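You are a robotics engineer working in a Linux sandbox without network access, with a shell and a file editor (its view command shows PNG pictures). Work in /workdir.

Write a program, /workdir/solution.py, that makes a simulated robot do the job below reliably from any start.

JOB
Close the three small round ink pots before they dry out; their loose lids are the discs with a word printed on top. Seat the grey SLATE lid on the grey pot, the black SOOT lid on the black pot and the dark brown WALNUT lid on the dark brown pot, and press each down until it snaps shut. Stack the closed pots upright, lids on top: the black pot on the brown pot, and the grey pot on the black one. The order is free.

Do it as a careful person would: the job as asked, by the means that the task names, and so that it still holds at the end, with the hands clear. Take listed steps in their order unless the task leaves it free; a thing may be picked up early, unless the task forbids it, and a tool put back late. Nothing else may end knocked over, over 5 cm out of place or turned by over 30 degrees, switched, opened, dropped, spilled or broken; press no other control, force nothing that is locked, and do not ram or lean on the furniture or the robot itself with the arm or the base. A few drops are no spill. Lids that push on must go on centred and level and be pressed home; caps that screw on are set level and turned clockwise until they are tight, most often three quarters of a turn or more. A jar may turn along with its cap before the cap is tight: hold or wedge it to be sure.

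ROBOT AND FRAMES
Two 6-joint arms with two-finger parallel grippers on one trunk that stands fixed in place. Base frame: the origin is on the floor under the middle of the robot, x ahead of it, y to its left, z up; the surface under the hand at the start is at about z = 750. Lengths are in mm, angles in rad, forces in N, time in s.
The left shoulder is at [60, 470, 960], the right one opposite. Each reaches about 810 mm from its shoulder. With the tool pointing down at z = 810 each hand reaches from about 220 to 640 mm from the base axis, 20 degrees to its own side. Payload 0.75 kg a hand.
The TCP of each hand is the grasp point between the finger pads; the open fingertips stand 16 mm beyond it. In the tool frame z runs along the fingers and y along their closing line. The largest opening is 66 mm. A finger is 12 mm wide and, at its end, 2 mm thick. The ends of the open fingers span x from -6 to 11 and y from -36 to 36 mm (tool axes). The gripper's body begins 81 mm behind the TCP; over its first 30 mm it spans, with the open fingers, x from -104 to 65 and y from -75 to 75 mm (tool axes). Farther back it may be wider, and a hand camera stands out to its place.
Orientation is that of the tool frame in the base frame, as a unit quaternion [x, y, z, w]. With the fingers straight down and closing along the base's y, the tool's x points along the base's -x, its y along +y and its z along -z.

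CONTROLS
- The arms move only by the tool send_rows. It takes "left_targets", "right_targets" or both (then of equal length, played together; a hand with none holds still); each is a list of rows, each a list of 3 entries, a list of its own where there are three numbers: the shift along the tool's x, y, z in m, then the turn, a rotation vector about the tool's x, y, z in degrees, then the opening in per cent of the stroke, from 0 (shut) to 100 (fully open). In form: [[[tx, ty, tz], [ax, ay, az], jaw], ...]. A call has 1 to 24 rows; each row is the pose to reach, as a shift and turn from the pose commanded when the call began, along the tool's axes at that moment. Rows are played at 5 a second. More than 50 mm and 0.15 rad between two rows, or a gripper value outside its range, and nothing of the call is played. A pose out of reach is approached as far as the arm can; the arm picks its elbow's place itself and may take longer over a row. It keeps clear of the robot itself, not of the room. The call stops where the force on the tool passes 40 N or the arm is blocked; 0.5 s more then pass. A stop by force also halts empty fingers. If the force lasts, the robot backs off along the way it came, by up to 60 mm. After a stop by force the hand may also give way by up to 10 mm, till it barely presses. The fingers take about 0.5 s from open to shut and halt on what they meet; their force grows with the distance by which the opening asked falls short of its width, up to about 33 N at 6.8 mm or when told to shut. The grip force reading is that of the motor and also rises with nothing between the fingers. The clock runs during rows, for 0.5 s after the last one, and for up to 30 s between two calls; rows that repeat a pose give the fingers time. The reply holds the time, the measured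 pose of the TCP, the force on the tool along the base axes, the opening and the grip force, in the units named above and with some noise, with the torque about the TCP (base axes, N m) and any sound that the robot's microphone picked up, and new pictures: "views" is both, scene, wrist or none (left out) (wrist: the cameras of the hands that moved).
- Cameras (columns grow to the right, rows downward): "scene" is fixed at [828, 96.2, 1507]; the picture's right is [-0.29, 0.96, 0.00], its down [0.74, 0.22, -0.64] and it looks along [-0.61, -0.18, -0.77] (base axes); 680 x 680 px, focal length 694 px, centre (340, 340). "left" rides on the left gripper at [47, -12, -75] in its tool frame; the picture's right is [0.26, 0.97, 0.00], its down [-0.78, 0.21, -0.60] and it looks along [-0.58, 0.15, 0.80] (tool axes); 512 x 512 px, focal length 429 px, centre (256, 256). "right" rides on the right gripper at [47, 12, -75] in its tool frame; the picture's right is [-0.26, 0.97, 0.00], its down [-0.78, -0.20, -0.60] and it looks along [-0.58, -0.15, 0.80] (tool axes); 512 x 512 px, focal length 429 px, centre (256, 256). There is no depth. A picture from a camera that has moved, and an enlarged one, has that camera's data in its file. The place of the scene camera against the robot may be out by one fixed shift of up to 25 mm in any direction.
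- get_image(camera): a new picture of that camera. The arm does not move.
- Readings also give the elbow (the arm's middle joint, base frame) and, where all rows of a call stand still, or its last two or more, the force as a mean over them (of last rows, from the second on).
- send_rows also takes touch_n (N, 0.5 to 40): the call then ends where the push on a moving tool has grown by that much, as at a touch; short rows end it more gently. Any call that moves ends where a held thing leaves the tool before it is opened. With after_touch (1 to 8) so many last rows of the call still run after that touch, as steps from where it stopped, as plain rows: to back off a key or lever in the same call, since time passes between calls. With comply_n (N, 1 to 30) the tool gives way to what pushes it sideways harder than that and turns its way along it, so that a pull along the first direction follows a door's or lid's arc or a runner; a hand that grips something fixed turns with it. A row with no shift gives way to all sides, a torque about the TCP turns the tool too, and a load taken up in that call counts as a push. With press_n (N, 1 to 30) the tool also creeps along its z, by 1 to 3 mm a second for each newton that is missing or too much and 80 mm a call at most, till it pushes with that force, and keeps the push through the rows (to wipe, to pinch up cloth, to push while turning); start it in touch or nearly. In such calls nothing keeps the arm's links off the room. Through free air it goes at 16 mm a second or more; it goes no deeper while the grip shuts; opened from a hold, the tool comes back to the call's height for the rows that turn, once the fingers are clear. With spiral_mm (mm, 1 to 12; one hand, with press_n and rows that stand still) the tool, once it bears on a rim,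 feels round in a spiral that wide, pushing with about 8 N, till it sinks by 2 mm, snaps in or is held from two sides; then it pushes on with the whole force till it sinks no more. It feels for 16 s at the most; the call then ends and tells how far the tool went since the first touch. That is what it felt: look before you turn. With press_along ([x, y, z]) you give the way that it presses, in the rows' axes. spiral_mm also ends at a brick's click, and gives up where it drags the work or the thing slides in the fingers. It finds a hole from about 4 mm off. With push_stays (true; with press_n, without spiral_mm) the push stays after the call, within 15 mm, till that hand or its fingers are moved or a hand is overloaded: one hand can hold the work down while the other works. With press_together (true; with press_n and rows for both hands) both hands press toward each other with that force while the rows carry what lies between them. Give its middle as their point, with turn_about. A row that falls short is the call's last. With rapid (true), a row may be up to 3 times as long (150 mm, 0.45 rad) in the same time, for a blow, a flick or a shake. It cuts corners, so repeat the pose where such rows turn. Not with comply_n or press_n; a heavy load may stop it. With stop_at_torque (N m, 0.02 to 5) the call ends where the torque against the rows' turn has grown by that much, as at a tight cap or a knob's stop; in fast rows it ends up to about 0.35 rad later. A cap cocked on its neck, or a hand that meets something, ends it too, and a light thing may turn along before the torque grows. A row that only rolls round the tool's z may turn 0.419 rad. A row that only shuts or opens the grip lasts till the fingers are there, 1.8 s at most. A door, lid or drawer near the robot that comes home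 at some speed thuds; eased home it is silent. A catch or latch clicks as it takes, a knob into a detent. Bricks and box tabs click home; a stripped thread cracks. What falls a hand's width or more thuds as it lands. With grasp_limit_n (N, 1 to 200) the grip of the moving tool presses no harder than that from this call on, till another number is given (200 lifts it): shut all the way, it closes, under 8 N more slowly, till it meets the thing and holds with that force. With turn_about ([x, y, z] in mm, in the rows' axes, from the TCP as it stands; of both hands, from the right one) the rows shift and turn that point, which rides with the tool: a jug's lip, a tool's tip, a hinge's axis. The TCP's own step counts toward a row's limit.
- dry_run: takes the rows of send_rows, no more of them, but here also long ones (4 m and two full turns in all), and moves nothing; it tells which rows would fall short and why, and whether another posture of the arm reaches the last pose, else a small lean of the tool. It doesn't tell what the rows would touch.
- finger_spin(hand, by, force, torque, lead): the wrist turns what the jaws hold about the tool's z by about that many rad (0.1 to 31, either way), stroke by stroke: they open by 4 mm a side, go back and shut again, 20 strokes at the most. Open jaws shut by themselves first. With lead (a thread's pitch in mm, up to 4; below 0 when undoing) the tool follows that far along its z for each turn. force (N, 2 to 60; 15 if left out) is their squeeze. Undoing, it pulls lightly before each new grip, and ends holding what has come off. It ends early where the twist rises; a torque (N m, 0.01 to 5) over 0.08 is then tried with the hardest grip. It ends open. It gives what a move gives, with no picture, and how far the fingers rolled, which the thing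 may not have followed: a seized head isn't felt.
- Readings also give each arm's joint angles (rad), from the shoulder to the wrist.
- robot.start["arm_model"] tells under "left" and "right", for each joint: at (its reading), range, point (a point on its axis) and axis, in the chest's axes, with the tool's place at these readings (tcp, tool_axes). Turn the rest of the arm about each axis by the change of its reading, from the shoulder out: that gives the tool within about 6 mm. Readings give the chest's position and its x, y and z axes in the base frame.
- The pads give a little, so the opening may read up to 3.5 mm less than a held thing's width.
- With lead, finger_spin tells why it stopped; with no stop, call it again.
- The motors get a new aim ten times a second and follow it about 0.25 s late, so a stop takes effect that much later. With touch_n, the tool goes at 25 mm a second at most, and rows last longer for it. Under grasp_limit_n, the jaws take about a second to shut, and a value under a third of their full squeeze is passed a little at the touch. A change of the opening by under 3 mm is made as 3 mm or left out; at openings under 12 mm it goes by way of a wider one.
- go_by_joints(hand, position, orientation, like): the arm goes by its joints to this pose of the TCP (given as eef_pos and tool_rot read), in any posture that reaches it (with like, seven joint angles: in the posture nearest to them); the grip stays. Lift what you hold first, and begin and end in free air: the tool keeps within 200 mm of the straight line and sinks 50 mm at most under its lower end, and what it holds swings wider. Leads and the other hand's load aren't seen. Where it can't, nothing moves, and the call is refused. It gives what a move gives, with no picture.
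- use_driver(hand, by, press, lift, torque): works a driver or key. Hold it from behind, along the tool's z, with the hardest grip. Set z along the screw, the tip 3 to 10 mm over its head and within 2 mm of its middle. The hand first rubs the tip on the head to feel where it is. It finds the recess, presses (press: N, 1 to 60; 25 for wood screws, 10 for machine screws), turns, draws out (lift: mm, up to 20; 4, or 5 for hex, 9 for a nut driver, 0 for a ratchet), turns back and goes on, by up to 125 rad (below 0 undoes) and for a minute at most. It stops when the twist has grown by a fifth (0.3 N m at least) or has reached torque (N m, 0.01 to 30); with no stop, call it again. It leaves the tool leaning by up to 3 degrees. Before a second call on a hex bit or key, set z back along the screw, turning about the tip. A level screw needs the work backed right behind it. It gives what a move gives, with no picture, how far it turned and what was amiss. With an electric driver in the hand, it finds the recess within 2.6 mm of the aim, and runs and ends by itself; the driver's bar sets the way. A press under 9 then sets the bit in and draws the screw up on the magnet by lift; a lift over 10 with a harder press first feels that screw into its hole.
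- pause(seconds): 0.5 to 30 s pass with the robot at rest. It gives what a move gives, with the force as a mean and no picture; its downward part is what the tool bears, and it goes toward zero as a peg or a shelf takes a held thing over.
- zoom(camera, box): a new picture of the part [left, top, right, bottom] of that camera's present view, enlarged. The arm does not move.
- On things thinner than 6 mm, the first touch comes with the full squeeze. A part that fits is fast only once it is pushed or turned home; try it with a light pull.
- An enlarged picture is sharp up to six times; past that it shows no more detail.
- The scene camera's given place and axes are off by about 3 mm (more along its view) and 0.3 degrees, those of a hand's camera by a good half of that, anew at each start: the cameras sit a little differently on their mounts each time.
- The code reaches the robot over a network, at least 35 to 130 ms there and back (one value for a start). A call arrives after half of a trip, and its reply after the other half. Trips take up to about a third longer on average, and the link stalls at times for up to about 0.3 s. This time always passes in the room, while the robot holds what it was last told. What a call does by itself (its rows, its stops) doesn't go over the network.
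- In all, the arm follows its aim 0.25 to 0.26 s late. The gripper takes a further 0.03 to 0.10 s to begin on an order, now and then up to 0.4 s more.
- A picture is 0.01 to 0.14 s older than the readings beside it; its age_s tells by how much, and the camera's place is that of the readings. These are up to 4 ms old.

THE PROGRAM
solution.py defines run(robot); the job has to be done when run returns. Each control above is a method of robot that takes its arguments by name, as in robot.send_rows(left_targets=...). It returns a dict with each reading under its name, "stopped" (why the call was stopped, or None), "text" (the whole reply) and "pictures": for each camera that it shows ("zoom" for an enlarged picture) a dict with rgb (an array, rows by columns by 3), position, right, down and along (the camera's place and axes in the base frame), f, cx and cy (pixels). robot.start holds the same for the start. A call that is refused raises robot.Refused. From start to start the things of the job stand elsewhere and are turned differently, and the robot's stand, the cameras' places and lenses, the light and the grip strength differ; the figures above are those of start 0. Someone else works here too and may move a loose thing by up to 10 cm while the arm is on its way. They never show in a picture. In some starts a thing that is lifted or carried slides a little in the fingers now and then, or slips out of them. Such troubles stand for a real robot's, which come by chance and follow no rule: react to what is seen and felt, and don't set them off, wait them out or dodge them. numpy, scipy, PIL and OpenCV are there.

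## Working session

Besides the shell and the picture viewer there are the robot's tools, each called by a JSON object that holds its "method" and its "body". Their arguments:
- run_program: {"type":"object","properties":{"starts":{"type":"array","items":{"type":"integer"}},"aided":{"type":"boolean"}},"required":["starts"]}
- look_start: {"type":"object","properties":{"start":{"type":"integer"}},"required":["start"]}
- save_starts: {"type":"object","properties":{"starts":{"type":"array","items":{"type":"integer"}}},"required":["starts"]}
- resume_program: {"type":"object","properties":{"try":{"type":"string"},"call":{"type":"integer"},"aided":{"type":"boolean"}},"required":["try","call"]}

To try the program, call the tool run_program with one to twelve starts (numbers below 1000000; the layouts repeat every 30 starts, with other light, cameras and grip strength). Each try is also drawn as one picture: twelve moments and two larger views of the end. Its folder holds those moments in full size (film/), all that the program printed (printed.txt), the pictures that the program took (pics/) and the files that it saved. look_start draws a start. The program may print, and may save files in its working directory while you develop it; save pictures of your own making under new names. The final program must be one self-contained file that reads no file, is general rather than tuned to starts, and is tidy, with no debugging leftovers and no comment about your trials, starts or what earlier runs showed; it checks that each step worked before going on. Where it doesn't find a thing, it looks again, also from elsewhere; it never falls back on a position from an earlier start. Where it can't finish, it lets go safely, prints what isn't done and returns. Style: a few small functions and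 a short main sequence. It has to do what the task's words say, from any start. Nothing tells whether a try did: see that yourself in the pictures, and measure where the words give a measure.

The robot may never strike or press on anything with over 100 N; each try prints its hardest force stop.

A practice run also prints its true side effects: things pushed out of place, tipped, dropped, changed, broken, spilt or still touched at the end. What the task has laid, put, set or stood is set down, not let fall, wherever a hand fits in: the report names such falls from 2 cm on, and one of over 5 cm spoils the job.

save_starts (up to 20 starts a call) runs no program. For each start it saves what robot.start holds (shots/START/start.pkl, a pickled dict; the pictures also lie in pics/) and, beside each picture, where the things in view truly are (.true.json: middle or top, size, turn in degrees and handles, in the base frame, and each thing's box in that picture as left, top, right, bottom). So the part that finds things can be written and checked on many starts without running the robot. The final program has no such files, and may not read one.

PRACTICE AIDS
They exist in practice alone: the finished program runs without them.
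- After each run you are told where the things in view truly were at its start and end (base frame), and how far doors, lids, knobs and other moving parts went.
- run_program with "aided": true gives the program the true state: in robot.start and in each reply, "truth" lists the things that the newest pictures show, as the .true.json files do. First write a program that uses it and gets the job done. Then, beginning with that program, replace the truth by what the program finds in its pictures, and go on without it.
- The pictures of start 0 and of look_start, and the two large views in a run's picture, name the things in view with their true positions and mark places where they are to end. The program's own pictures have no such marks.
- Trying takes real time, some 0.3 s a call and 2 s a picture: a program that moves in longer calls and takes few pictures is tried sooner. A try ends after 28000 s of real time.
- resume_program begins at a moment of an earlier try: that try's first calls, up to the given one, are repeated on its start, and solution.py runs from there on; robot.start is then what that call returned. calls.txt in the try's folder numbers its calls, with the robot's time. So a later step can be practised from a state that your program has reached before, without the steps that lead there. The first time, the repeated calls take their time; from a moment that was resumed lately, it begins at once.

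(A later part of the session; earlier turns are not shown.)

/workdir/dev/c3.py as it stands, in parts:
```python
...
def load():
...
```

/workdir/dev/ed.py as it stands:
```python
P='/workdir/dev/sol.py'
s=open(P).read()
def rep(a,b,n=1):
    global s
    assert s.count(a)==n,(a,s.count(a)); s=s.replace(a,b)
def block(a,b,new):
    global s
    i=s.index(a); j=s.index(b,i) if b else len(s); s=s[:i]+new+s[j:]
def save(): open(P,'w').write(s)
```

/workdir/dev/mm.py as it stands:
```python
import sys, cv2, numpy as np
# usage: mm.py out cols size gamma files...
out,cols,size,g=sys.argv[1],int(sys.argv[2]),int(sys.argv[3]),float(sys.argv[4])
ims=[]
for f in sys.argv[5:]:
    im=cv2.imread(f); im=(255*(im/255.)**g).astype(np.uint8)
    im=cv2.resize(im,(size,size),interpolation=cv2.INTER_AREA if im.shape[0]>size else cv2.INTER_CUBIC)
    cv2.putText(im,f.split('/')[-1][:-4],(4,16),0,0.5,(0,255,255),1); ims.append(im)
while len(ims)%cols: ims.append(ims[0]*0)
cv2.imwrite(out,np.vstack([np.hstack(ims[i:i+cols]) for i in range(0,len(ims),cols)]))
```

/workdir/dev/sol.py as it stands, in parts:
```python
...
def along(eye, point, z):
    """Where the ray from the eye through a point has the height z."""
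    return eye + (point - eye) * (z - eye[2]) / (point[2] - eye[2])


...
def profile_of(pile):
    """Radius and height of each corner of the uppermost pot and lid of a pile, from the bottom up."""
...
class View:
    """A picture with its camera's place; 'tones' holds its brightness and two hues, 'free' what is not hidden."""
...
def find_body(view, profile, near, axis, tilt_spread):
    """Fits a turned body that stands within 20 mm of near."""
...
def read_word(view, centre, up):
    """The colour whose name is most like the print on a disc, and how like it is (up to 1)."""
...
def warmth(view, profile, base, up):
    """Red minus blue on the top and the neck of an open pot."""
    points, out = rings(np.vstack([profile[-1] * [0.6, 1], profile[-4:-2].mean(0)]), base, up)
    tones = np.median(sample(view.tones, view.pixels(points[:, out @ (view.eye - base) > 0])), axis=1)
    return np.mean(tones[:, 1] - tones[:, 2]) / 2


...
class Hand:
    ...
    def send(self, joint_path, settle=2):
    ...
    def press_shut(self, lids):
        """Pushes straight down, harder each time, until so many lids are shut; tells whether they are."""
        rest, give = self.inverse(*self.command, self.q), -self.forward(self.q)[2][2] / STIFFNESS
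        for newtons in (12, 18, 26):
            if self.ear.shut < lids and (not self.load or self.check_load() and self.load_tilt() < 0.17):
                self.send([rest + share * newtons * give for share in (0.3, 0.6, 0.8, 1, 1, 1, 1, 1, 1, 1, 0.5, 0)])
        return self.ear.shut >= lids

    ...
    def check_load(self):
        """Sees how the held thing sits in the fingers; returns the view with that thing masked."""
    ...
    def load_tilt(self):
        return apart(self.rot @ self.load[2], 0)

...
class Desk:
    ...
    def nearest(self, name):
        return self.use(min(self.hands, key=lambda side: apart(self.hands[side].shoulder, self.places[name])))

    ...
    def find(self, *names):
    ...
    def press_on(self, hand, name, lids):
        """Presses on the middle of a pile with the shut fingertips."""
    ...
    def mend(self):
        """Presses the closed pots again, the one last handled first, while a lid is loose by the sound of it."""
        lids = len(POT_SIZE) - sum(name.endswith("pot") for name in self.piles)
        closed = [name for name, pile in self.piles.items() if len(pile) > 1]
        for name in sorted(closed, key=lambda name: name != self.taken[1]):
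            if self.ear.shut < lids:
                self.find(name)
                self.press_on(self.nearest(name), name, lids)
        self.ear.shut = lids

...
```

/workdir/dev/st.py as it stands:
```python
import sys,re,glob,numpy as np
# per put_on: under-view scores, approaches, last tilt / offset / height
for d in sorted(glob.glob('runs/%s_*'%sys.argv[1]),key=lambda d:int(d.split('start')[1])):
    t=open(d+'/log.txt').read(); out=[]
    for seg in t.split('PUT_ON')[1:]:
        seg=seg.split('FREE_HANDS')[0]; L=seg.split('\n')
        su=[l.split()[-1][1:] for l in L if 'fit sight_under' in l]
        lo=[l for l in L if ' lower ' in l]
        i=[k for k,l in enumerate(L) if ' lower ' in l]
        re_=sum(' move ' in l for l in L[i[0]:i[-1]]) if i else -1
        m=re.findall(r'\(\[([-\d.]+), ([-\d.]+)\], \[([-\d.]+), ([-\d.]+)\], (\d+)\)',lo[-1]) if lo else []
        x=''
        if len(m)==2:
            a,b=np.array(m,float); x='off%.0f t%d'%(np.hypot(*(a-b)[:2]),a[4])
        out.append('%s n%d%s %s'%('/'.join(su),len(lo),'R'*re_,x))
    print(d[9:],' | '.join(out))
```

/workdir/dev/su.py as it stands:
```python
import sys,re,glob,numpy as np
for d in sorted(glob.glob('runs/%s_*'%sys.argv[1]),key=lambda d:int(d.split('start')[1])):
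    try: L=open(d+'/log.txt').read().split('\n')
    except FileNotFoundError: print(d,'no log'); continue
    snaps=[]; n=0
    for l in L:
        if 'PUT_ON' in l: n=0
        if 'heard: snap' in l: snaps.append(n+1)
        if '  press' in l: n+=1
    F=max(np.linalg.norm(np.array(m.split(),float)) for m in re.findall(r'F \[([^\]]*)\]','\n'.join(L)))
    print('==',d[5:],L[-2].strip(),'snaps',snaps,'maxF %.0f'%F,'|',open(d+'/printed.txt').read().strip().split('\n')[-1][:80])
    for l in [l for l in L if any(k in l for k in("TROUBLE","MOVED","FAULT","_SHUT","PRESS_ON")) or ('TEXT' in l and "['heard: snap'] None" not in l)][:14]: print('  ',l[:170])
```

```bash
cd /workdir && grep -A24 "360.7 #279 PRESS_ON" runs/036_start23/log.txt | cut -c1-210; grep -A45 "220.4 #184 TROUBLE" runs/036_start24/log.txt | grep -E "TRANSFER|SET_DOWN|PICK" ; python3 dev/st.py 036 | cut -c1-160
```

```text
 360.7 #279 PRESS_ON left slate lid 3
 360.7 #279 INSPECT left slate lid
 360.7 #279 SCAN left [458.   75.9 803. ] 130.00
 363.8 #280   move left [402.3 104.4 896. ] err [-2.  -1.1  0.5] q5 1.34 F [-13.  14.  -1.] open 56.00
 363.8 #282    id [483.4  62.8 760. ] ['walnut pot', 'walnut lid', 'soot pot', 'soot lid', 'slate pot', 'slate lid'] [454.5  72.2 752. ] [0.7 0.6] merit 1.46 ([454.0, 71.0], [796.0, 803.0], 0)
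 363.8 #282  posture left cost 0.00 lean -0.00 swing [0.] rho [560.]
 363.8 #282 HOVER left slate lid
 366.4 #283   move left [461.9  68.3 843.9] err [-1.9  2.8 -2.9] q5 1.47 F [-17.  16.   2.] open 56.00
 366.4 #284    fit sight h54 [454.6  73.3 751.2] d [ 1.3 -2.1 -1.2] tilt [0.  0.1] score 0.75
 368.3 #285   grip 0 0.00 19.10
 369.6 #286   lower left [458.   70.1 832.8] err [ 2.9 -3.   2.6] rot [-0.1  0.   0.2] F [ 4. -4.  7.]
 371.0 #287   lower left [457.3  70.8 827.8] err [ 0.1  0.1 -1.2] rot [ 0.7  0.6 -0.2] F [ 5. -3.  4.]
 372.4 #288   lower left [456.7  71.3 823.8] err [-0.8  0.2 -0.7] rot [0.8 0.9 0.2] F [ 7. -7.  5.]
 373.7 #289 TEXT ['heard: pop'] None
 373.7 #289   lower left [456.7  71.3 818.8] err [-0.2 -0.6  0.8] rot [ 0.6  0.6 -0. ] F [ 6. -6.  6.]
 377.1 #290 TEXT ['heard: snap'] None
 377.1 #290   press [455.5  70.9 819.7] F [ 12. -12.   9.] ([454.0, 71.0], [795.0, 803.0], 1) ([454.0, 73.0], [779.0, 787.0], 0)
 380.4 #291   press [455.3  71.5 819.8] F [-3.  3.  7.] ([453.0, 71.0], [795.0, 802.0], 1) ([454.0, 73.0], [779.0, 787.0], 0)
 383.8 #292   press [455.6  71.6 820.2] F [-16.  17.   5.] ([454.0, 71.0], [795.0, 803.0], 1) ([454.0, 73.0], [779.0, 787.0], 1)
 385.6 #293   move left [455.6  71.6 845.2] err [-0.3 -0.8 -2.4] q5 1.43 F [ 4. -4. -8.] open 0.00
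 385.6 #293 FIND slate lid
 385.6 #293 INSPECT left slate lid
 385.6 #293 SCAN left [454.6  73.4 804.8] 130.00
 387.4 #294   move left [399.2 102.4 896. ] err [-0.9 -0.   1.1] q5 1.33 F [ 16. -16.  -1.] open 56.00
 387.4 #296    id [481.2  59.2 760. ] ['walnut pot', 'walnut lid', 'soot pot', 'soot lid', 'slate pot', 'slate lid'] [456.1  74.2 751.5] [0.1 0.1] merit 1.46 ([454.0, 72.0], [796.0, 803.0], 0)
 222.2 #185 SET_DOWN right soot lid [484.  -62.7 750. ]
 239.1 #196 =====TRANSFER soot lid walnut lid
 249.7 #204 PICK right soot lid
start21 .40 n4 off0 t1 | .55/.49 n8R off0 t3 | .45 n5 off0 t1 | .57/.52 n6R off2 t1 | .61 n3 off3 t1
start22 .41 n5 off0 t1 | .36 n5 off1 t1 | .45 n5 off1 t2 | .42/.51 n6R off1 t2 | .49/.50 n7R off0 t1
start23 .50 n6 off1 t1 | .43 n5 off1 t1 | .43 n4 off1 t2 | .48 n3 off1 t1 | .60 n3 off1 t0
start24 .45 n5 off2 t0 | .56 n5 off0 t1 | .47 n4 off0 t1 | .59/.21/.07 n3 off12 t1 | .51 n3 off0 t1 | .55/.56/.50 n8RR off1 t0
start25 .49 n4 off0 t1 | .48/.51/.49/.10/.08 n14RRRRR off0 t4 | .45 n6 off1 t1 | .59 n5 off1 t1 | .65 n3 off0 t1
```

```bash
cd /workdir && python3 - <<'E'
import sys; sys.path.insert(0,'/workdir/dev')
from ed import *
rep('''            if self.ear.shut < lids and (not self.load or self.check_load() and self.load_tilt() < 0.17):
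                self.send(''','''            if self.ear.shut < lids and self.load:
                self.check_load()
            if self.ear.shut >= lids or self.load and self.load_tilt() > 0.17:
                break
            self.send(''')
rep('''        for name in sorted(closed, key=lambda name: name != self.taken[1]):
            if self.ear.shut < lids:
                self.find(name)
                self.press_on(self.nearest(name), name, lids)
''','''        for name in 2 * sorted(closed, key=lambda name: name != self.taken[1]):
            if self.ear.shut < lids:
                self.find(name)
                self.press_on(self.nearest(name), name, lids)
        if self.ear.shut < lids:
            print("A lid may be loose: it was pressed, but not heard to snap.")
''')
save()
E
echo '{}' > dev/faults.json; python3 -c "import solution"; cp dev/sol.py dev/sol_v37.py
```

```text
(no output)
```

{"method": "run_program", "body": {"starts": [210,211,212,213,214,215,216,217,218,219], "aided": true}}

```text
start 210: the program ran to its end; ended at 342 s after 255 calls; force stops 0; side effects: none; picture: runs/037_start210/film.png
truly, at the start (base frame, mm): walnut ink pot middle [376.0, 216.0, 758.0], turned 161.0 degrees; soot ink pot middle [478.0, 7.0, 759.0], turned -116.0 degrees; slate ink pot middle [506.0, -257.0, 757.0], turned -66.0 degrees; walnut ink pot lid middle [360.0, 140.0, 753.0], turned -90.0 degrees; soot ink pot lid middle [360.0, 0.0, 753.0], turned -90.0 degrees; slate ink pot lid middle [360.0, -140.0, 753.0], turned -90.0 degrees; washi tape roll middle [410.0, -260.0, 757.0], turned -90.0 degrees; journal card middle [635.0, 80.0, 766.0], turned 114.0 degrees; red album page middle [644.0, 63.0, 766.0], turned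 to 180.5 degrees (shut 0.0, open 180.0); album cover middle [642.0, 63.0, 756.0], turned to 180.5 degrees (shut 0.0, open 180.0); album tie middle [643.0, 181.0, 752.0]; chipboard card middle [595.0, 295.0, 750.0], turned -87.0 degrees; album tie middle [662.0, 174.0, 752.0]; album tie middle [659.0, -207.0, 753.0]; album tie middle [678.0, -230.0, 753.0]; chipboard card middle [690.0, 300.0, 750.0], turned -94.0 degrees
truly, at the end (base frame, mm): walnut ink pot middle [375.0, 217.0, 758.0], turned 161.0 degrees; soot ink pot middle [375.0, 217.0, 777.0], turned -108.0 degrees; slate ink pot middle [373.0, 217.0, 795.0], turned -17.0 degrees; walnut ink pot lid middle [375.0, 217.0, 764.0], turned -81.0 degrees; soot ink pot lid middle [375.0, 217.0, 784.0], turned -73.0 degrees; slate ink pot lid middle [373.0, 217.0, 800.0], turned -63.0 degrees; washi tape roll middle [410.0, -260.0, 757.0], turned -90.0 degrees; rubber stamp middle [575.0, -525.0, 764.0], turned -84.0 degrees; chipboard card middle [595.0, 295.0, 750.0], turned -87.0 degrees; rubber stamp middle [635.0, -522.0, 764.0], turned -95.0 degrees
truly, parts that move: red album page turns from 0 (shut) to 180 (open) degrees: 180.5 at the start, 180.5 to 180.5 on the way, 180.5 at the end; album cover turns from 0 (shut) to 180 (open) degrees: 180.5 at the start, 180.5 to 180.5 on the way, 180.5 at the end; striped album page turns from 0 (shut) to 180 (open) degrees: -0 at the start, -0 to -0 on the way, -0 at the end; olive album page turns from 0 (shut) to 180 (open) degrees: -0 at the start, -0 to -0 on the way, -0 at the end; brown album page turns from 0 (shut) to 180 (open) degrees: -0 at the start, -0 to -0 on the way, -0 at the end
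The pots are closed and stacked.

start 211: the program ran to its end; ended at 352 s after 257 calls; force stops 0; side effects: none; picture: runs/037_start211/film.png
truly, at the start (base frame, mm): walnut ink pot middle [448.0, 108.0, 758.0], turned -86.0 degrees; soot ink pot middle [383.0, 7.0, 759.0], turned -163.0 degrees; slate ink pot middle [426.0, -182.0, 757.0], turned -55.0 degrees; walnut ink pot lid middle [310.0, 90.0, 753.0], turned -90.0 degrees; soot ink pot lid middle [310.0, -50.0, 753.0], turned -90.0 degrees; slate ink pot lid middle [310.0, -190.0, 753.0], turned -90.0 degrees; washi tape roll middle [360.0, -310.0, 757.0], turned -90.0 degrees; album tie middle [609.0, -257.0, 753.0]; journal card middle [585.0, 30.0, 766.0], turned 114.0 degrees; album tie middle [628.0, -280.0, 753.0]; red album page middle [594.0, 13.0, 766.0], turned to 180.5 degrees (shut 0.0, open 180.0); album cover middle [592.0, 13.0, 756.0], turned to 180.5 degrees (shut 0.0, open 180.0); album tie middle [593.0, 131.0, 752.0]; striped album page middle [660.0, -133.0, 782.0], turned to -0.0 degrees (shut 0.0, open 180.0); chipboard card middle [545.0, 245.0, 750.0], turned -87.0 degrees; olive album page middle [657.0, -133.0, 773.0], turned to -0.0 degrees (shut 0.0, open 180.0)
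truly, at the end (base frame, mm): walnut ink pot middle [448.0, 108.0, 758.0], turned -86.0 degrees; soot ink pot middle [449.0, 107.0, 777.0], turned -152.0 degrees; slate ink pot middle [451.0, 109.0, 795.0], turned -12.0 degrees; walnut ink pot lid middle [448.0, 108.0, 764.0], turned -77.0 degrees; soot ink pot lid middle [449.0, 107.0, 784.0], turned -81.0 degrees; washi tape roll middle [360.0, -310.0, 757.0], turned -90.0 degrees; rubber stamp middle [525.0, -575.0, 764.0], turned -84.0 degrees; chipboard card middle [545.0, 245.0, 750.0], turned -87.0 degrees; rubber stamp middle [585.0, -572.0, 764.0], turned -95.0 degrees; slate ink pot lid middle [451.0, 109.0, 800.0], turned -56.0 degrees; album tie middle [609.0, -257.0, 753.0]; album tie middle [628.0, -280.0, 753.0]; chipboard card middle [640.0, 250.0, 750.0], turned -94.0 degrees
truly, parts that move: red album page turns from 0 (shut) to 180 (open) degrees: 180.5 at the start, 180.5 to 180.5 on the way, 180.5 at the end; album cover turns from 0 (shut) to 180 (open) degrees: 180.5 at the start, 180.5 to 180.5 on the way, 180.5 at the end; striped album page turns from 0 (shut) to 180 (open) degrees: -0 at the start, -0 to -0 on the way, -0 at the end; olive album page turns from 0 (shut) to 180 (open) degrees: -0 at the start, -0 to -0 on the way, -0 at the end; brown album page turns from 0 (shut) to 180 (open) degrees: -0 at the start, -0 to -0 on the way, -0 at the end; hole punch lever turns from 0 (shut) to 22 (open) degrees: -0 at the start, -0 to -0 on the way, -0 at the end
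The pots are closed and stacked.

start 212: the program ran to its end; ended at 337 s after 259 calls; force stops 0; side effects: none; picture: runs/037_start212/film.png
truly, at the start (base frame, mm): walnut ink pot middle [489.0, 76.0, 758.0], turned -99.0 degrees; soot ink pot middle [490.0, 4.0, 759.0], turned 150.0 degrees; slate ink pot middle [458.0, -197.0, 757.0], turned 161.0 degrees; walnut ink pot lid middle [360.0, 140.0, 753.0], turned -90.0 degrees; soot ink pot lid middle [360.0, 0.0, 753.0], turned -90.0 degrees; slate ink pot lid middle [360.0, -140.0, 753.0], turned -90.0 degrees; washi tape roll middle [410.0, -260.0, 757.0], turned -90.0 degrees; chipboard card middle [595.0, 295.0, 750.0], turned -87.0 degrees; journal card middle [635.0, 80.0, 766.0], turned 114.0 degrees; album tie middle [643.0, 181.0, 752.0]; red album page middle [644.0, 63.0, 766.0], turned to 180.5 degrees (shut 0.0, open 180.0); album cover middle [642.0, 63.0, 756.0], turned to 180.5 degrees (shut 0.0, open 180.0); album tie middle [662.0, 174.0, 752.0]; chipboard card middle [690.0, 300.0, 750.0], turned -94.0 degrees; chipboard tag middle [585.0, 430.0, 750.0], turned -2.0 degrees; lace tag middle [717.0, -72.0, 785.0], turned -44.0 degrees
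truly, at the end (base frame, mm): walnut ink pot middle [489.0, 77.0, 758.0], turned -99.0 degrees; soot ink pot middle [489.0, 78.0, 777.0], turned 150.0 degrees; slate ink pot middle [489.0, 77.0, 795.0], turned -162.0 degrees; walnut ink pot lid middle [489.0, 77.0, 764.0], turned -85.0 degrees; soot ink pot lid middle [489.0, 78.0, 784.0], turned -76.0 degrees; washi tape roll middle [410.0, -260.0, 757.0], turned -90.0 degrees; rubber stamp middle [575.0, -525.0, 764.0], turned -84.0 degrees; rubber stamp middle [635.0, -522.0, 764.0], turned -95.0 degrees; slate ink pot lid middle [489.0, 77.0, 800.0], turned -65.0 degrees
truly, parts that move: red album page turns from 0 (shut) to 180 (open) degrees: 180.5 at the start, 180.5 to 180.5 on the way, 180.5 at the end; album cover turns from 0 (shut) to 180 (open) degrees: 180.5 at the start, 180.5 to 180.5 on the way, 180.5 at the end; striped album page turns from 0 (shut) to 180 (open) degrees: -0 at the start, -0 to -0 on the way, -0 at the end; olive album page turns from 0 (shut) to 180 (open) degrees: -0 at the start, -0 to -0 on the way, -0 at the end; brown album page turns from 0 (shut) to 180 (open) degrees: -0 at the start, -0 to -0 on the way, -0 at the end
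The pots are closed and stacked.

start 213: the program ran to its end; ended at 2278 s after 1331 calls; force stops 0; side effects: none; picture: runs/037_start213/film.png
truly, at the start (base frame, mm): walnut ink pot middle [443.0, -49.0, 758.0], turned 147.0 degrees; soot ink pot middle [337.0, 14.0, 759.0], turned -66.0 degrees; slate ink pot middle [475.0, -289.0, 757.0], turned 122.0 degrees; walnut ink pot lid middle [360.0, 90.0, 753.0], turned -90.0 degrees; soot ink pot lid middle [360.0, -50.0, 753.0], turned -90.0 degrees; washi tape roll middle [410.0, -310.0, 757.0], turned -90.0 degrees; slate ink pot lid middle [360.0, -190.0, 753.0], turned -90.0 degrees; album tie middle [659.0, -257.0, 753.0]; album tie middle [678.0, -280.0, 753.0]; grid craft mat middle [709.0, -279.0, 751.0], turned -90.0 degrees; striped album page middle [710.0, -133.0, 782.0], turned to -0.0 degrees (shut 0.0, open 180.0); olive album page middle [707.0, -133.0, 773.0], turned to -0.0 degrees (shut 0.0, open 180.0); lace tag middle [717.0, -122.0, 785.0], turned -44.0 degrees; brown album page middle [708.0, -133.0, 764.0], turned to -0.0 degrees (shut 0.0, open 180.0); paper bag album middle [706.0, -130.0, 767.0], turned -66.0 degrees; floral pull-out card middle [754.0, -211.0, 785.0], turned -66.0 degrees
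truly, at the end (base frame, mm): walnut ink pot middle [442.0, -51.0, 758.0], turned 147.0 degrees; soot ink pot middle [441.0, -50.0, 777.0], turned -78.0 degrees; slate ink pot middle [442.0, -50.0, 795.0], turned 146.0 degrees; walnut ink pot lid middle [442.0, -51.0, 764.0], turned -104.0 degrees; soot ink pot lid middle [441.0, -50.0, 784.0], turned -95.0 degrees; washi tape roll middle [410.0, -310.0, 757.0], turned -90.0 degrees; colored pencil middle [385.0, 634.0, 753.0], turned -117.0 degrees; colored pencil middle [398.0, 701.0, 753.0], turned -103.0 degrees; chipboard tag middle [585.0, 380.0, 750.0], turned -2.0 degrees; torn blotted tag middle [578.0, 515.0, 750.0], turned -76.0 degrees; rubber stamp middle [575.0, -575.0, 764.0], turned -84.0 degrees; colored pencil middle [405.0, 745.0, 753.0], turned -97.0 degrees; chipboard card middle [595.0, 245.0, 750.0], turned -87.0 degrees; rubber stamp middle [635.0, -572.0, 764.0], turned -95.0 degrees; slate ink pot lid middle [442.0, -50.0, 800.0], turned -85.0 degrees
truly, parts that move: striped album page turns from 0 (shut) to 180 (open) degrees: -0 at the start, -0 to -0 on the way, -0 at the end; olive album page turns from 0 (shut) to 180 (open) degrees: -0 at the start, -0 to -0 on the way, -0 at the end; brown album page turns from 0 (shut) to 180 (open) degrees: -0 at the start, -0 to -0 on the way, -0 at the end; red album page turns from 0 (shut) to 180 (open) degrees: 180.5 at the start, 180.5 to 180.5 on the way, 180.5 at the end; album cover turns from 0 (shut) to 180 (open) degrees: 180.5 at the start, 180.5 to 180.5 on the way, 180.5 at the end
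Trouble: the slate pot is not where it was
Trouble: the slate pot is not where it was
Trouble: the slate pot is not where it was
Trouble: the slate pot is not where it was
Trouble: the slate pot is not where it was
Trouble: the slate pot is not where it was
Trouble: the slate pot is not where it was
Trouble: the slate pot is not where it was
Trouble: the slate pot is not where it was
Trouble: the slate pot is not where it was
Trouble: the slate pot is not where it was
Trouble: the slate pot is not where it was
Trouble: the slate pot is not where it was
Trouble: the slate pot is not where it was
Trouble: the slate pot is not where it was
Trouble: the slate pot is not where it was
Trouble: the slate pot is not where it was
Trouble: the slate pot is not where it was
Trouble: the slate pot is not where it was
The finished stack was not seen.

start 214: the program ran to its end; ended at 375 s after 277 calls; force stops 0; side effects: none; picture: runs/037_start214/film.png
truly, at the start (base frame, mm): walnut ink pot middle [363.0, 214.0, 758.0], turned 140.0 degrees; soot ink pot middle [373.0, 56.0, 759.0], turned -106.0 degrees; slate ink pot middle [445.0, -110.0, 757.0], turned 172.0 degrees; walnut ink pot lid middle [310.0, 140.0, 753.0], turned -90.0 degrees; soot ink pot lid middle [310.0, 0.0, 753.0], turned -90.0 degrees; slate ink pot lid middle [310.0, -140.0, 753.0], turned -90.0 degrees; chipboard card middle [545.0, 295.0, 750.0], turned -87.0 degrees; washi tape roll middle [360.0, -260.0, 757.0], turned -90.0 degrees; album tie middle [593.0, 181.0, 752.0]; album tie middle [612.0, 173.0, 752.0]; journal card middle [585.0, 79.0, 766.0], turned 114.0 degrees; chipboard tag middle [535.0, 430.0, 750.0], turned -2.0 degrees; red album page middle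 [594.0, 63.0, 766.0], turned to 180.5 degrees (shut 0.0, open 180.0); album cover middle [592.0, 63.0, 756.0], turned to 180.5 degrees (shut 0.0, open 180.0); chipboard card middle [640.0, 300.0, 750.0], turned -94.0 degrees; album tie middle [609.0, -207.0, 753.0]
truly, at the end (base frame, mm): walnut ink pot middle [362.0, 215.0, 758.0], turned 140.0 degrees; soot ink pot middle [360.0, 215.0, 777.0], turned -98.0 degrees; slate ink pot middle [360.0, 214.0, 795.0], turned -145.0 degrees; walnut ink pot lid middle [362.0, 215.0, 764.0], turned -78.0 degrees; soot ink pot lid middle [360.0, 215.0, 784.0], turned -68.0 degrees; slate ink pot lid middle [360.0, 214.0, 800.0], turned -57.0 degrees; washi tape roll middle [360.0, -260.0, 757.0], turned -90.0 degrees; rubber stamp middle [525.0, -525.0, 764.0], turned -84.0 degrees; chipboard card middle [545.0, 295.0, 750.0], turned -87.0 degrees; rubber stamp middle [585.0, -522.0, 764.0], turned -95.0 degrees; chipboard card middle [640.0, 300.0, 750.0], turned -94.0 degrees; ink pad lid middle [675.0, -525.0, 764.0], turned -90.0 degrees; embosser crank middle [547.0, -790.0, 867.0], turned to 0.0 degrees (shut 0.0, open 1800.0); ink pad middle [675.0, -525.0, 757.0], turned -90.0 degrees; album tie middle [593.0, 181.0, 752.0]; album tie middle [609.0, -207.0, 753.0]
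truly, parts that move: red album page turns from 0 (shut) to 180 (open) degrees: 180.5 at the start, 180.5 to 180.5 on the way, 180.5 at the end; album cover turns from 0 (shut) to 180 (open) degrees: 180.5 at the start, 180.5 to 180.5 on the way, 180.5 at the end; embosser crank turns from 0 (shut) to 1800 (open) degrees: 0 at the start, 0 to 0 on the way, 0 at the end; striped album page turns from 0 (shut) to 180 (open) degrees: -0 at the start, -0 to -0 on the way, -0 at the end; olive album page turns from 0 (shut) to 180 (open) degrees: -0 at the start, -0 to -0 on the way, -0 at the end; brown album page turns from 0 (shut) to 180 (open) degrees: -0 at the start, -0 to -0 on the way, -0 at the end
Trouble: it is not where it was
Trouble: the soot pot is not where it was
The pots are closed and stacked.

start 215: the program ran to its end; ended at 381 s after 281 calls; force stops 0; side effects: none; picture: runs/037_start215/film.png
truly, at the start (base frame, mm): walnut ink pot middle [464.0, 140.0, 758.0], turned 167.0 degrees; soot ink pot middle [432.0, -13.0, 759.0], turned 130.0 degrees; slate ink pot middle [492.0, -174.0, 757.0], turned -169.0 degrees; walnut ink pot lid middle [360.0, 90.0, 753.0], turned -90.0 degrees; soot ink pot lid middle [360.0, -50.0, 753.0], turned -90.0 degrees; washi tape roll middle [410.0, -310.0, 757.0], turned -90.0 degrees; slate ink pot lid middle [360.0, -190.0, 753.0], turned -90.0 degrees; chipboard card middle [595.0, 245.0, 750.0], turned -87.0 degrees; album tie middle [659.0, -257.0, 753.0]; album tie middle [643.0, 131.0, 752.0]; album tie middle [678.0, -280.0, 753.0]; journal card middle [635.0, 30.0, 766.0], turned 114.0 degrees; album tie middle [662.0, 124.0, 752.0]; red album page middle [644.0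, 13.0, 766.0], turned to 180.5 degrees (shut 0.0, open 180.0); album cover middle [642.0, 13.0, 756.0], turned to 180.5 degrees (shut 0.0, open 180.0); striped album page middle [710.0, -133.0, 782.0], turned to -0.0 degrees (shut 0.0, open 180.0)
truly, at the end (base frame, mm): walnut ink pot middle [464.0, 141.0, 758.0], turned 167.0 degrees; soot ink pot middle [463.0, 141.0, 777.0], turned 144.0 degrees; slate ink pot middle [463.0, 140.0, 795.0], turned -134.0 degrees; walnut ink pot lid middle [464.0, 141.0, 764.0], turned -78.0 degrees; soot ink pot lid middle [463.0, 141.0, 784.0], turned -80.0 degrees; washi tape roll middle [410.0, -310.0, 757.0], turned -90.0 degrees; slate ink pot lid middle [463.0, 140.0, 800.0], turned -58.0 degrees; rubber stamp middle [575.0, -575.0, 764.0], turned -84.0 degrees; chipboard card middle [595.0, 245.0, 750.0], turned -87.0 degrees; rubber stamp middle [635.0, -572.0, 764.0], turned -95.0 degrees
truly, parts that move: red album page turns from 0 (shut) to 180 (open) degrees: 180.5 at the start, 180.5 to 180.5 on the way, 180.5 at the end; album cover turns from 0 (shut) to 180 (open) degrees: 180.5 at the start, 180.5 to 180.5 on the way, 180.5 at the end; striped album page turns from 0 (shut) to 180 (open) degrees: -0 at the start, -0 to -0 on the way, -0 at the end; olive album page turns from 0 (shut) to 180 (open) degrees: -0 at the start, -0 to -0 on the way, -0 at the end; brown album page turns from 0 (shut) to 180 (open) degrees: -0 at the start, -0 to -0 on the way, -0 at the end
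Trouble: it is not where it was
Trouble: the slate pot is not where it was
The pots are closed and stacked.

start 216: the program ran to its end; ended at 385 s after 275 calls; force stops 0; side effects: none; picture: runs/037_start216/film.png
truly, at the start (base frame, mm): walnut ink pot middle [437.0, 85.0, 758.0], turned -78.0 degrees; soot ink pot middle [414.0, -20.0, 759.0], turned 10.0 degrees; slate ink pot middle [378.0, -175.0, 757.0], turned 100.0 degrees; walnut ink pot lid middle [310.0, 90.0, 753.0], turned -90.0 degrees; soot ink pot lid middle [310.0, -50.0, 753.0], turned -90.0 degrees; slate ink pot lid middle [310.0, -190.0, 753.0], turned -90.0 degrees; washi tape roll middle [360.0, -310.0, 757.0], turned -90.0 degrees; chipboard card middle [545.0, 245.0, 750.0], turned -87.0 degrees; album tie middle [593.0, 131.0, 752.0]; journal card middle [585.0, 29.0, 766.0], turned 114.0 degrees; red album page middle [594.0, 13.0, 766.0], turned to 180.5 degrees (shut 0.0, open 180.0); album tie middle [612.0, 123.0, 752.0]; album cover middle [592.0, 13.0, 756.0], turned to 180.5 degrees (shut 0.0, open 180.0); chipboard tag middle [535.0, 380.0, 750.0], turned -2.0 degrees; chipboard card middle [640.0, 250.0, 750.0], turned -94.0 degrees; album tie middle [609.0, -257.0, 753.0]
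truly, at the end (base frame, mm): walnut ink pot middle [475.0, 148.0, 758.0], turned -79.0 degrees; soot ink pot middle [476.0, 150.0, 777.0], turned 28.0 degrees; slate ink pot middle [476.0, 149.0, 795.0], turned 145.0 degrees; walnut ink pot lid middle [475.0, 148.0, 764.0], turned -72.0 degrees; soot ink pot lid middle [476.0, 150.0, 784.0], turned -81.0 degrees; washi tape roll middle [360.0, -310.0, 757.0], turned -90.0 degrees; rubber stamp middle [525.0, -575.0, 764.0], turned -84.0 degrees; slate ink pot lid middle [476.0, 149.0, 800.0], turned -50.0 degrees; chipboard card middle [545.0, 245.0, 750.0], turned -87.0 degrees; rubber stamp middle [585.0, -572.0, 764.0], turned -95.0 degrees; album tie middle [609.0, -257.0, 753.0]; album tie middle [628.0, -280.0, 753.0]; chipboard card middle [640.0, 250.0, 750.0], turned -94.0 degrees
truly, parts that move: red album page turns from 0 (shut) to 180 (open) degrees: 180.5 at the start, 180.5 to 180.5 on the way, 180.5 at the end; album cover turns from 0 (shut) to 180 (open) degrees: 180.5 at the start, 180.5 to 180.5 on the way, 180.5 at the end; striped album page turns from 0 (shut) to 180 (open) degrees: -0 at the start, -0 to -0 on the way, -0 at the end; olive album page turns from 0 (shut) to 180 (open) degrees: -0 at the start, -0 to -0 on the way, -0 at the end; brown album page turns from 0 (shut) to 180 (open) degrees: -0 at the start, -0 to -0 on the way, -0 at the end
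Trouble: it is not where it was
Trouble: the walnut pot is not where it was
The pots are closed and stacked.

start 217: the program ran to its end; ended at 339 s after 253 calls; force stops 0; side effects: none; picture: runs/037_start217/film.png
truly, at the start (base frame, mm): walnut ink pot middle [558.0, 136.0, 758.0], turned 92.0 degrees; soot ink pot middle [483.0, 27.0, 759.0], turned 15.0 degrees; slate ink pot middle [433.0, -122.0, 757.0], turned -145.0 degrees; walnut ink pot lid middle [410.0, 90.0, 753.0], turned -90.0 degrees; soot ink pot lid middle [410.0, -50.0, 753.0], turned -90.0 degrees; slate ink pot lid middle [410.0, -190.0, 753.0], turned -90.0 degrees; washi tape roll middle [460.0, -310.0, 757.0], turned -90.0 degrees; chipboard card middle [645.0, 245.0, 750.0], turned -87.0 degrees; chipboard tag middle [635.0, 380.0, 750.0], turned -2.0 degrees; album tie middle [693.0, 131.0, 752.0]; album tie middle [712.0, 123.0, 752.0]; album tie middle [709.0, -257.0, 753.0]; chipboard card middle [740.0, 250.0, 750.0], turned -94.0 degrees; journal card middle [685.0, 29.0, 766.0], turned 114.0 degrees; red album page middle [694.0, 13.0, 766.0], turned to 180.5 degrees (shut 0.0, open 180.0); album cover middle [692.0, 13.0, 756.0], turned to 180.5 degrees (shut 0.0, open 180.0)
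truly, at the end (base frame, mm): walnut ink pot middle [557.0, 137.0, 758.0], turned 92.0 degrees; soot ink pot middle [556.0, 137.0, 777.0], turned 27.0 degrees; slate ink pot middle [555.0, 137.0, 795.0], turned -114.0 degrees; walnut ink pot lid middle [557.0, 137.0, 764.0], turned -76.0 degrees; soot ink pot lid middle [556.0, 137.0, 784.0], turned -68.0 degrees; washi tape roll middle [460.0, -310.0, 757.0], turned -90.0 degrees; rubber stamp middle [625.0, -575.0, 764.0], turned -84.0 degrees; slate ink pot lid middle [555.0, 137.0, 800.0], turned -54.0 degrees
truly, parts that move: red album page turns from 0 (shut) to 180 (open) degrees: 180.5 at the start, 180.5 to 180.5 on the way, 180.5 at the end; album cover turns from 0 (shut) to 180 (open) degrees: 180.5 at the start, 180.5 to 180.5 on the way, 180.5 at the end; striped album page turns from 0 (shut) to 180 (open) degrees: -0 at the start, -0 to -0 on the way, -0 at the end; olive album page turns from 0 (shut) to 180 (open) degrees: -0 at the start, -0 to -0 on the way, -0 at the end; brown album page turns from 0 (shut) to 180 (open) degrees: -0 at the start, -0 to -0 on the way, -0 at the end
The pots are closed and stacked.

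start 218: the program ran to its end; ended at 295 s after 231 calls; force stops 0; side effects: none; picture: runs/037_start218/film.png
truly, at the start (base frame, mm): walnut ink pot middle [468.0, 15.0, 758.0], turned -9.0 degrees; soot ink pot middle [465.0, -69.0, 759.0], turned 68.0 degrees; slate ink pot middle [512.0, -254.0, 757.0], turned -68.0 degrees; walnut ink pot lid middle [360.0, 90.0, 753.0], turned -90.0 degrees; soot ink pot lid middle [360.0, -50.0, 753.0], turned -90.0 degrees; washi tape roll middle [410.0, -310.0, 757.0], turned -90.0 degrees; slate ink pot lid middle [360.0, -190.0, 753.0], turned -90.0 degrees; album tie middle [659.0, -257.0, 753.0]; album tie middle [678.0, -280.0, 753.0]; journal card middle [635.0, 29.0, 766.0], turned 114.0 degrees; red album page middle [644.0, 13.0, 766.0], turned to 180.5 degrees (shut 0.0, open 180.0); grid craft mat middle [709.0, -279.0, 751.0], turned -90.0 degrees; album cover middle [642.0, 13.0, 756.0], turned to 180.5 degrees (shut 0.0, open 180.0); chipboard card middle [595.0, 245.0, 750.0], turned -87.0 degrees; album tie middle [643.0, 131.0, 752.0]; rubber stamp middle [575.0, -575.0, 764.0], turned -84.0 degrees
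truly, at the end (base frame, mm): walnut ink pot middle [468.0, 14.0, 758.0], turned -9.0 degrees; soot ink pot middle [468.0, 14.0, 777.0], turned 75.0 degrees; slate ink pot middle [470.0, 14.0, 795.0], turned -42.0 degrees; walnut ink pot lid middle [468.0, 14.0, 764.0], turned -86.0 degrees; soot ink pot lid middle [468.0, 14.0, 784.0], turned -96.0 degrees; washi tape roll middle [410.0, -310.0, 757.0], turned -90.0 degrees; rubber stamp middle [575.0, -575.0, 764.0], turned -84.0 degrees; chipboard card middle [595.0, 245.0, 750.0], turned -87.0 degrees; rubber stamp middle [635.0, -572.0, 764.0], turned -95.0 degrees
truly, parts that move: red album page turns from 0 (shut) to 180 (open) degrees: 180.5 at the start, 180.5 to 180.5 on the way, 180.5 at the end; album cover turns from 0 (shut) to 180 (open) degrees: 180.5 at the start, 180.5 to 180.5 on the way, 180.5 at the end; striped album page turns from 0 (shut) to 180 (open) degrees: -0 at the start, -0 to -0 on the way, -0 at the end; olive album page turns from 0 (shut) to 180 (open) degrees: -0 at the start, -0 to -0 on the way, -0 at the end; brown album page turns from 0 (shut) to 180 (open) degrees: -0 at the start, -0 to -0 on the way, -0 at the end
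The pots are closed and stacked.

start 219: the program ran to its end; ended at 328 s after 233 calls; force stops 0; side effects: none; picture: runs/037_start219/film.png
truly, at the start (base frame, mm): walnut ink pot middle [382.0, 25.0, 758.0], turned 62.0 degrees; soot ink pot middle [456.0, -91.0, 759.0], turned 128.0 degrees; slate ink pot middle [344.0, -284.0, 757.0], turned 49.0 degrees; walnut ink pot lid middle [360.0, 90.0, 753.0], turned -90.0 degrees; soot ink pot lid middle [360.0, -50.0, 753.0], turned -90.0 degrees; washi tape roll middle [410.0, -310.0, 757.0], turned -90.0 degrees; slate ink pot lid middle [360.0, -190.0, 753.0], turned -90.0 degrees; journal card middle [635.0, 29.0, 766.0], turned 114.0 degrees; red album page middle [644.0, 13.0, 766.0], turned to 180.5 degrees (shut 0.0, open 180.0); album tie middle [643.0, 131.0, 752.0]; chipboard card middle [595.0, 245.0, 750.0], turned -87.0 degrees; album cover middle [642.0, 13.0, 756.0], turned to 180.5 degrees (shut 0.0, open 180.0); album tie middle [662.0, 123.0, 752.0]; chipboard card middle [690.0, 250.0, 750.0], turned -94.0 degrees; album tie middle [659.0, -257.0, 753.0]; chipboard tag middle [585.0, 380.0, 750.0], turned -2.0 degrees
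truly, at the end (base frame, mm): walnut ink pot middle [381.0, 25.0, 758.0], turned 64.0 degrees; soot ink pot middle [382.0, 24.0, 777.0], turned 132.0 degrees; slate ink pot middle [381.0, 25.0, 795.0], turned 73.0 degrees; walnut ink pot lid middle [381.0, 25.0, 764.0], turned -92.0 degrees; soot ink pot lid middle [382.0, 24.0, 784.0], turned -86.0 degrees; washi tape roll middle [410.0, -310.0, 757.0], turned -90.0 degrees; rubber stamp middle [575.0, -575.0, 764.0], turned -84.0 degrees; rubber stamp middle [635.0, -572.0, 764.0], turned -95.0 degrees; slate ink pot lid middle [381.0, 25.0, 800.0], turned -76.0 degrees
truly, parts that move: red album page turns from 0 (shut) to 180 (open) degrees: 180.5 at the start, 180.5 to 180.5 on the way, 180.5 at the end; album cover turns from 0 (shut) to 180 (open) degrees: 180.5 at the start, 180.5 to 180.5 on the way, 180.5 at the end; striped album page turns from 0 (shut) to 180 (open) degrees: -0 at the start, -0 to -0 on the way, -0 at the end; olive album page turns from 0 (shut) to 180 (open) degrees: -0 at the start, -0 to -0 on the way, -0 at the end; brown album page turns from 0 (shut) to 180 (open) degrees: -0 at the start, -0 to -0 on the way, -0 at the end
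Trouble: it is not where it was
The pots are closed and stacked.
```

```bash
cd /workdir && python3 dev/su.py 037 | cut -c1-130 | grep -v "start213" | grep -v "slate pot is not" ; grep -nE "TRANSFER|TROUBLE|TEXT|PRESS_ON|MOVE_ASIDE" runs/037_start213/log.txt | head -16 | cut -c1-120; n=$(grep -n -m1 "TROUBLE" runs/037_start213/log.txt | cut -d: -f1); sed -n "$((n-32)),$((n+22))p" runs/037_start213/log.txt | grep -v "  move" | cut -c1-200
```

```text
== 037_start210 342.3 #255 END cpu 76.31 snaps [1, 1, 1] maxF 30 | The pots are closed and stacked.
== 037_start211 352.3 #257 END cpu 86.03 snaps [1, 1, 1] maxF 30 | The pots are closed and stacked.
== 037_start212 337.4 #259 END cpu 87.49 snaps [1, 1, 1] maxF 33 | The pots are closed and stacked.
== 037_start214 374.6 #277 END cpu 115.81 snaps [1, 1, 1] maxF 26 | The pots are closed and stacked.
     74.9 #54 MOVED soot ink pot [373.0, 56.0, 759.0] [355.0, 117.0, 759.0]
     74.9 #55 TROUBLE in sight : it is not where it was
     91.2 #71 TROUBLE in inspect : the soot pot is not where it was
== 037_start215 381.1 #281 END cpu 98.89 snaps [1, 1, 1] maxF 33 | The pots are closed and stacked.
    160.5 #111 MOVED slate ink pot [492.0, -174.0, 757.0] [507.0, -101.0, 757.0]
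    160.5 #112 TROUBLE in sight : it is not where it was
== 037_start216 384.6 #275 END cpu 112.43 snaps [1, 1, 1] maxF 30 | The pots are closed and stacked.
     24.9 #13 MOVED walnut ink pot [437.0, 85.0, 758.0] [477.0, 148.0, 758.0]
     24.9 #14 TROUBLE in sight : it is not where it was
     41.8 #30 TROUBLE in inspect : the walnut pot is not where it was
== 037_start217 339.1 #253 END cpu 80.25 snaps [1, 1, 1] maxF 34 | The pots are closed and stacked.
== 037_start218 295.3 #231 END cpu 71.03 snaps [1, 1, 1] maxF 32 | The pots are closed and stacked.
== 037_start219 328.1 #233 END cpu 87.68 snaps [1, 1, 1] maxF 32 | The pots are closed and stacked.
     97.9 #61 MOVED soot ink pot [456.0, -91.0, 759.0] [450.0, -16.0, 759.0]
     97.9 #62 TROUBLE in sight : it is not where it was
3:   0.0 #0 =====TRANSFER walnut lid walnut pot
81:  89.6 #57 TEXT ['heard: snap'] None
87:  93.6 #60 =====TRANSFER soot lid soot pot
150: 141.4 #101 TEXT ['heard: snap'] None
156: 144.9 #104 =====TRANSFER slate lid slate pot
217: 241.8 #159 TROUBLE in inspect : the slate pot is not where it was
219: 241.8 #159 =====TRANSFER slate lid slate pot
282: 347.3 #216 TROUBLE in inspect : the slate pot is not where it was
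284: 347.3 #216 =====TRANSFER slate lid slate pot
346: 450.3 #272 TROUBLE in inspect : the slate pot is not where it was
348: 450.3 #272 =====TRANSFER slate lid slate pot
410: 543.6 #328 TROUBLE in inspect : the slate pot is not where it was
412: 543.6 #328 =====TRANSFER slate lid slate pot
473: 636.0 #383 TROUBLE in inspect : the slate pot is not where it was
475: 636.0 #383 =====TRANSFER slate lid slate pot
538: 738.6 #440 TROUBLE in inspect : the slate pot is not where it was
 199.2 #132    id [448.4 -72.2 760. ] ['walnut pot', 'walnut lid'] [441.7 -68.  753.2] [0.3 0.8] merit 1.38 ([442.0, -51.0], [761.0, 768.0], 0)
 199.2 #133    id [ 825. -208.  760.] none
 199.2 #134    id [ 849.3 -237.5  760. ] none
 199.2 #135    id [ 804. -199.  760.] none
 199.2 #136    id [ 852.4 -260.5  760. ] none
 199.2 #136 SCAN left [500. 280. 750.] 330.00
 212.4 #138 SCAN left [340. 200. 750.] 330.00
 215.6 #141    id [250.  384.5 760. ] none
 221.2 #142 SCAN right [ 340. -280.  750.] 330.00
 223.8 #145    id [ 419.5 -311.5  760. ] none
 223.8 #146    id [ 362.5 -193.   760. ] ['slate lid'] [ 364.5 -192.9  747.9] [ 0.8 -0.2] merit 1.39 ([360.0, -190.0], [750.0, 757.0], 0)
 223.8 #147    id [ 478.7 -287.8  760. ] ['slate pot'] [ 484.1 -289.8  744.7] [ 0.9 -0.9] merit 0.42 ([475.0, -289.0], [750.0, 764.0], 0)
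 223.8 #147  posture left cost 992.81 lean 43.54 swing [0. 0.] rho [734. 875.]
 223.8 #147  posture right cost 0.00 lean -0.00 swing [0. 0.] rho [413. 464.]
 223.8 #147 INSPECT right slate lid
 223.8 #147 SCAN right [ 369.5 -196.1  756.9] 130.00
 233.1 #150    id [ 368.2 -196.8  760. ] ['slate lid'] [ 360.8 -193.3  749.3] [ 1.4 -0.6] merit 1.34 ([360.0, -190.0], [750.0, 757.0], 0)
 233.1 #150 INSPECT right slate pot
 233.1 #150 SCAN right [ 489.2 -293.   763.4] 130.00
 237.3 #153    id [ 490.9 -292.9  760. ] none
 237.3 #153 SCAN right [ 489.2 -293.   749.4] 330.00
 241.8 #156    id [ 420.2 -317.   760. ] none
 241.8 #157    id [ 479.5 -293.1  760. ] none
 241.8 #158    id [ 364.7 -198.5  760. ] ['slate lid'] [ 365.3 -198.5  746.1] [ 0.3 -0.1] merit 1.30 ([360.0, -190.0], [750.0, 757.0], 0)
 241.8 #159    id [ 757.9 -245.6  760. ] none
 241.8 #159 TROUBLE in inspect : the slate pot is not where it was
 241.8 #159 FREE_HANDS
 241.8 #159 =====TRANSFER slate lid slate pot
 241.8 #159 FIND slate lid slate pot
 252.3 #160 SCAN left [450. 140. 750.] 330.00
 255.3 #163    id [342.4   5.4 760. ] ['soot pot', 'soot lid'] [340.9   8.  746.4] [-0.3 -0.7] merit 1.43 ([338.0, 14.0], [763.0, 770.0], 0)
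 261.1 #164 SCAN right [ 450. -140.  750.] 330.00
 263.9 #167    id [ 436.5 -329.   760. ] none
 263.9 #168    id [353.1   2.2 760. ] ['soot pot', 'soot lid'] [351.3  -1.  745.7] [-1.2  1.8] merit 1.40 ([338.0, 14.0], [763.0, 770.0], 0)
 263.9 #169    id [463.3 -60.5 760. ] ['walnut pot', 'walnut lid'] [456.5 -64.4 752.4] [-0.9  0.7] merit 1.36 ([442.0, -51.0], [761.0, 768.0], 0)
 263.9 #170    id [ 378.  -204.5  760. ] ['slate lid'] [ 377.7 -205.6  752.6] [-1.   0.8] merit 1.36 ([360.0, -190.0], [750.0, 757.0], 0)
 263.9 #171    id [679.5 -93.5 760. ] none
 263.9 #171 SCAN right [ 520. -280.  750.] 330.00
 276.0 #174    id [ 416.5 -313.   760. ] none
 276.0 #175    id [ 475.1 -289.3  760. ] none
 276.0 #176    id [ 747.4 -243.4  760. ] none
 276.0 #177    id [ 809.5 -146.5  760. ] none
 276.0 #177 SCAN right [400.   0. 750.] 330.00
```

```bash
cd /workdir && cat > dev/idd.py <<'E'
import sys,pickle,cv2,numpy as np
sys.path.insert(0,'/workdir/dev'); import sol
np.set_printoptions(precision=2,suppress=True,linewidth=200)
def mk(d):
    pic=dict(d['pic']); pic['rgb']=cv2.imdecode(pic['rgb'],1)
    v=sol.View(pic,d['eye'],d['axes']); v.free=cv2.imdecode(d['free'],0); v.rgb=pic['rgb']; return v
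if __name__=='__main__':
    D=pickle.load(open(sys.argv[1]+'/data.pkl','rb')); seen=set()
    for d in D:
        if d['kind']=='id' and d['call'] in map(int,sys.argv[3:]) and d['call'] not in seen:
            seen.add(d['call']); v=mk(d); pile=[sys.argv[2]]; prof=sol.profile_of(pile)
            near=sol.along(v.eye,d['near'],sol.TABLE+prof[-1,1])-prof[-1,1]*sol.UP
            b,u,sc=sol.find_body(v,prof,near,sol.UP,d['args'][-1])
            print(d['call'],b,u,'score %.2f'%sc,'warmth %.3f'%sol.warmth(v,prof,b,u),sol.read_word(v,b+prof[-1,1]*u,u),'spread',d['args'][-1])
E
python3 dev/idd.py runs/037_start213 "slate pot" 147 153 157 175; ls runs/037_start213/f1[457][3557]*; python3 dev/mm.py /tmp/m.png 4 330 0.8 runs/037_start213/f147* runs/037_start213/f153* runs/037_start213/f157* runs/037_start213/f175*
```

```text
147 [ 484.16 -289.83  744.72] [ 0.02 -0.02  1.  ] score 0.44 warmth -0.005 ('soot', np.float32(0.3046788)) spread 0.02
153 [ 477.98 -291.2   748.88] [-0. -0.  1.] score 0.39 warmth -0.004 ('soot', np.float32(0.30364326)) spread 0.02
157 [ 483.65 -295.31  747.57] [-0.01  0.01  1.  ] score 0.39 warmth -0.009 ('soot', np.float32(0.27019933)) spread 0.02
175 [ 480.54 -290.54  747.  ] [ 0. -0.  1.] score 0.38 warmth -0.004 ('slate', np.float32(0.25589463)) spread 0.02
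runs/037_start213/f145_id.jpg
runs/037_start213/f147_id.jpg
runs/037_start213/f153_id.jpg
runs/037_start213/f157_id.jpg
runs/037_start213/f175_id.jpg
runs/037_start213/f177_id.jpg
```

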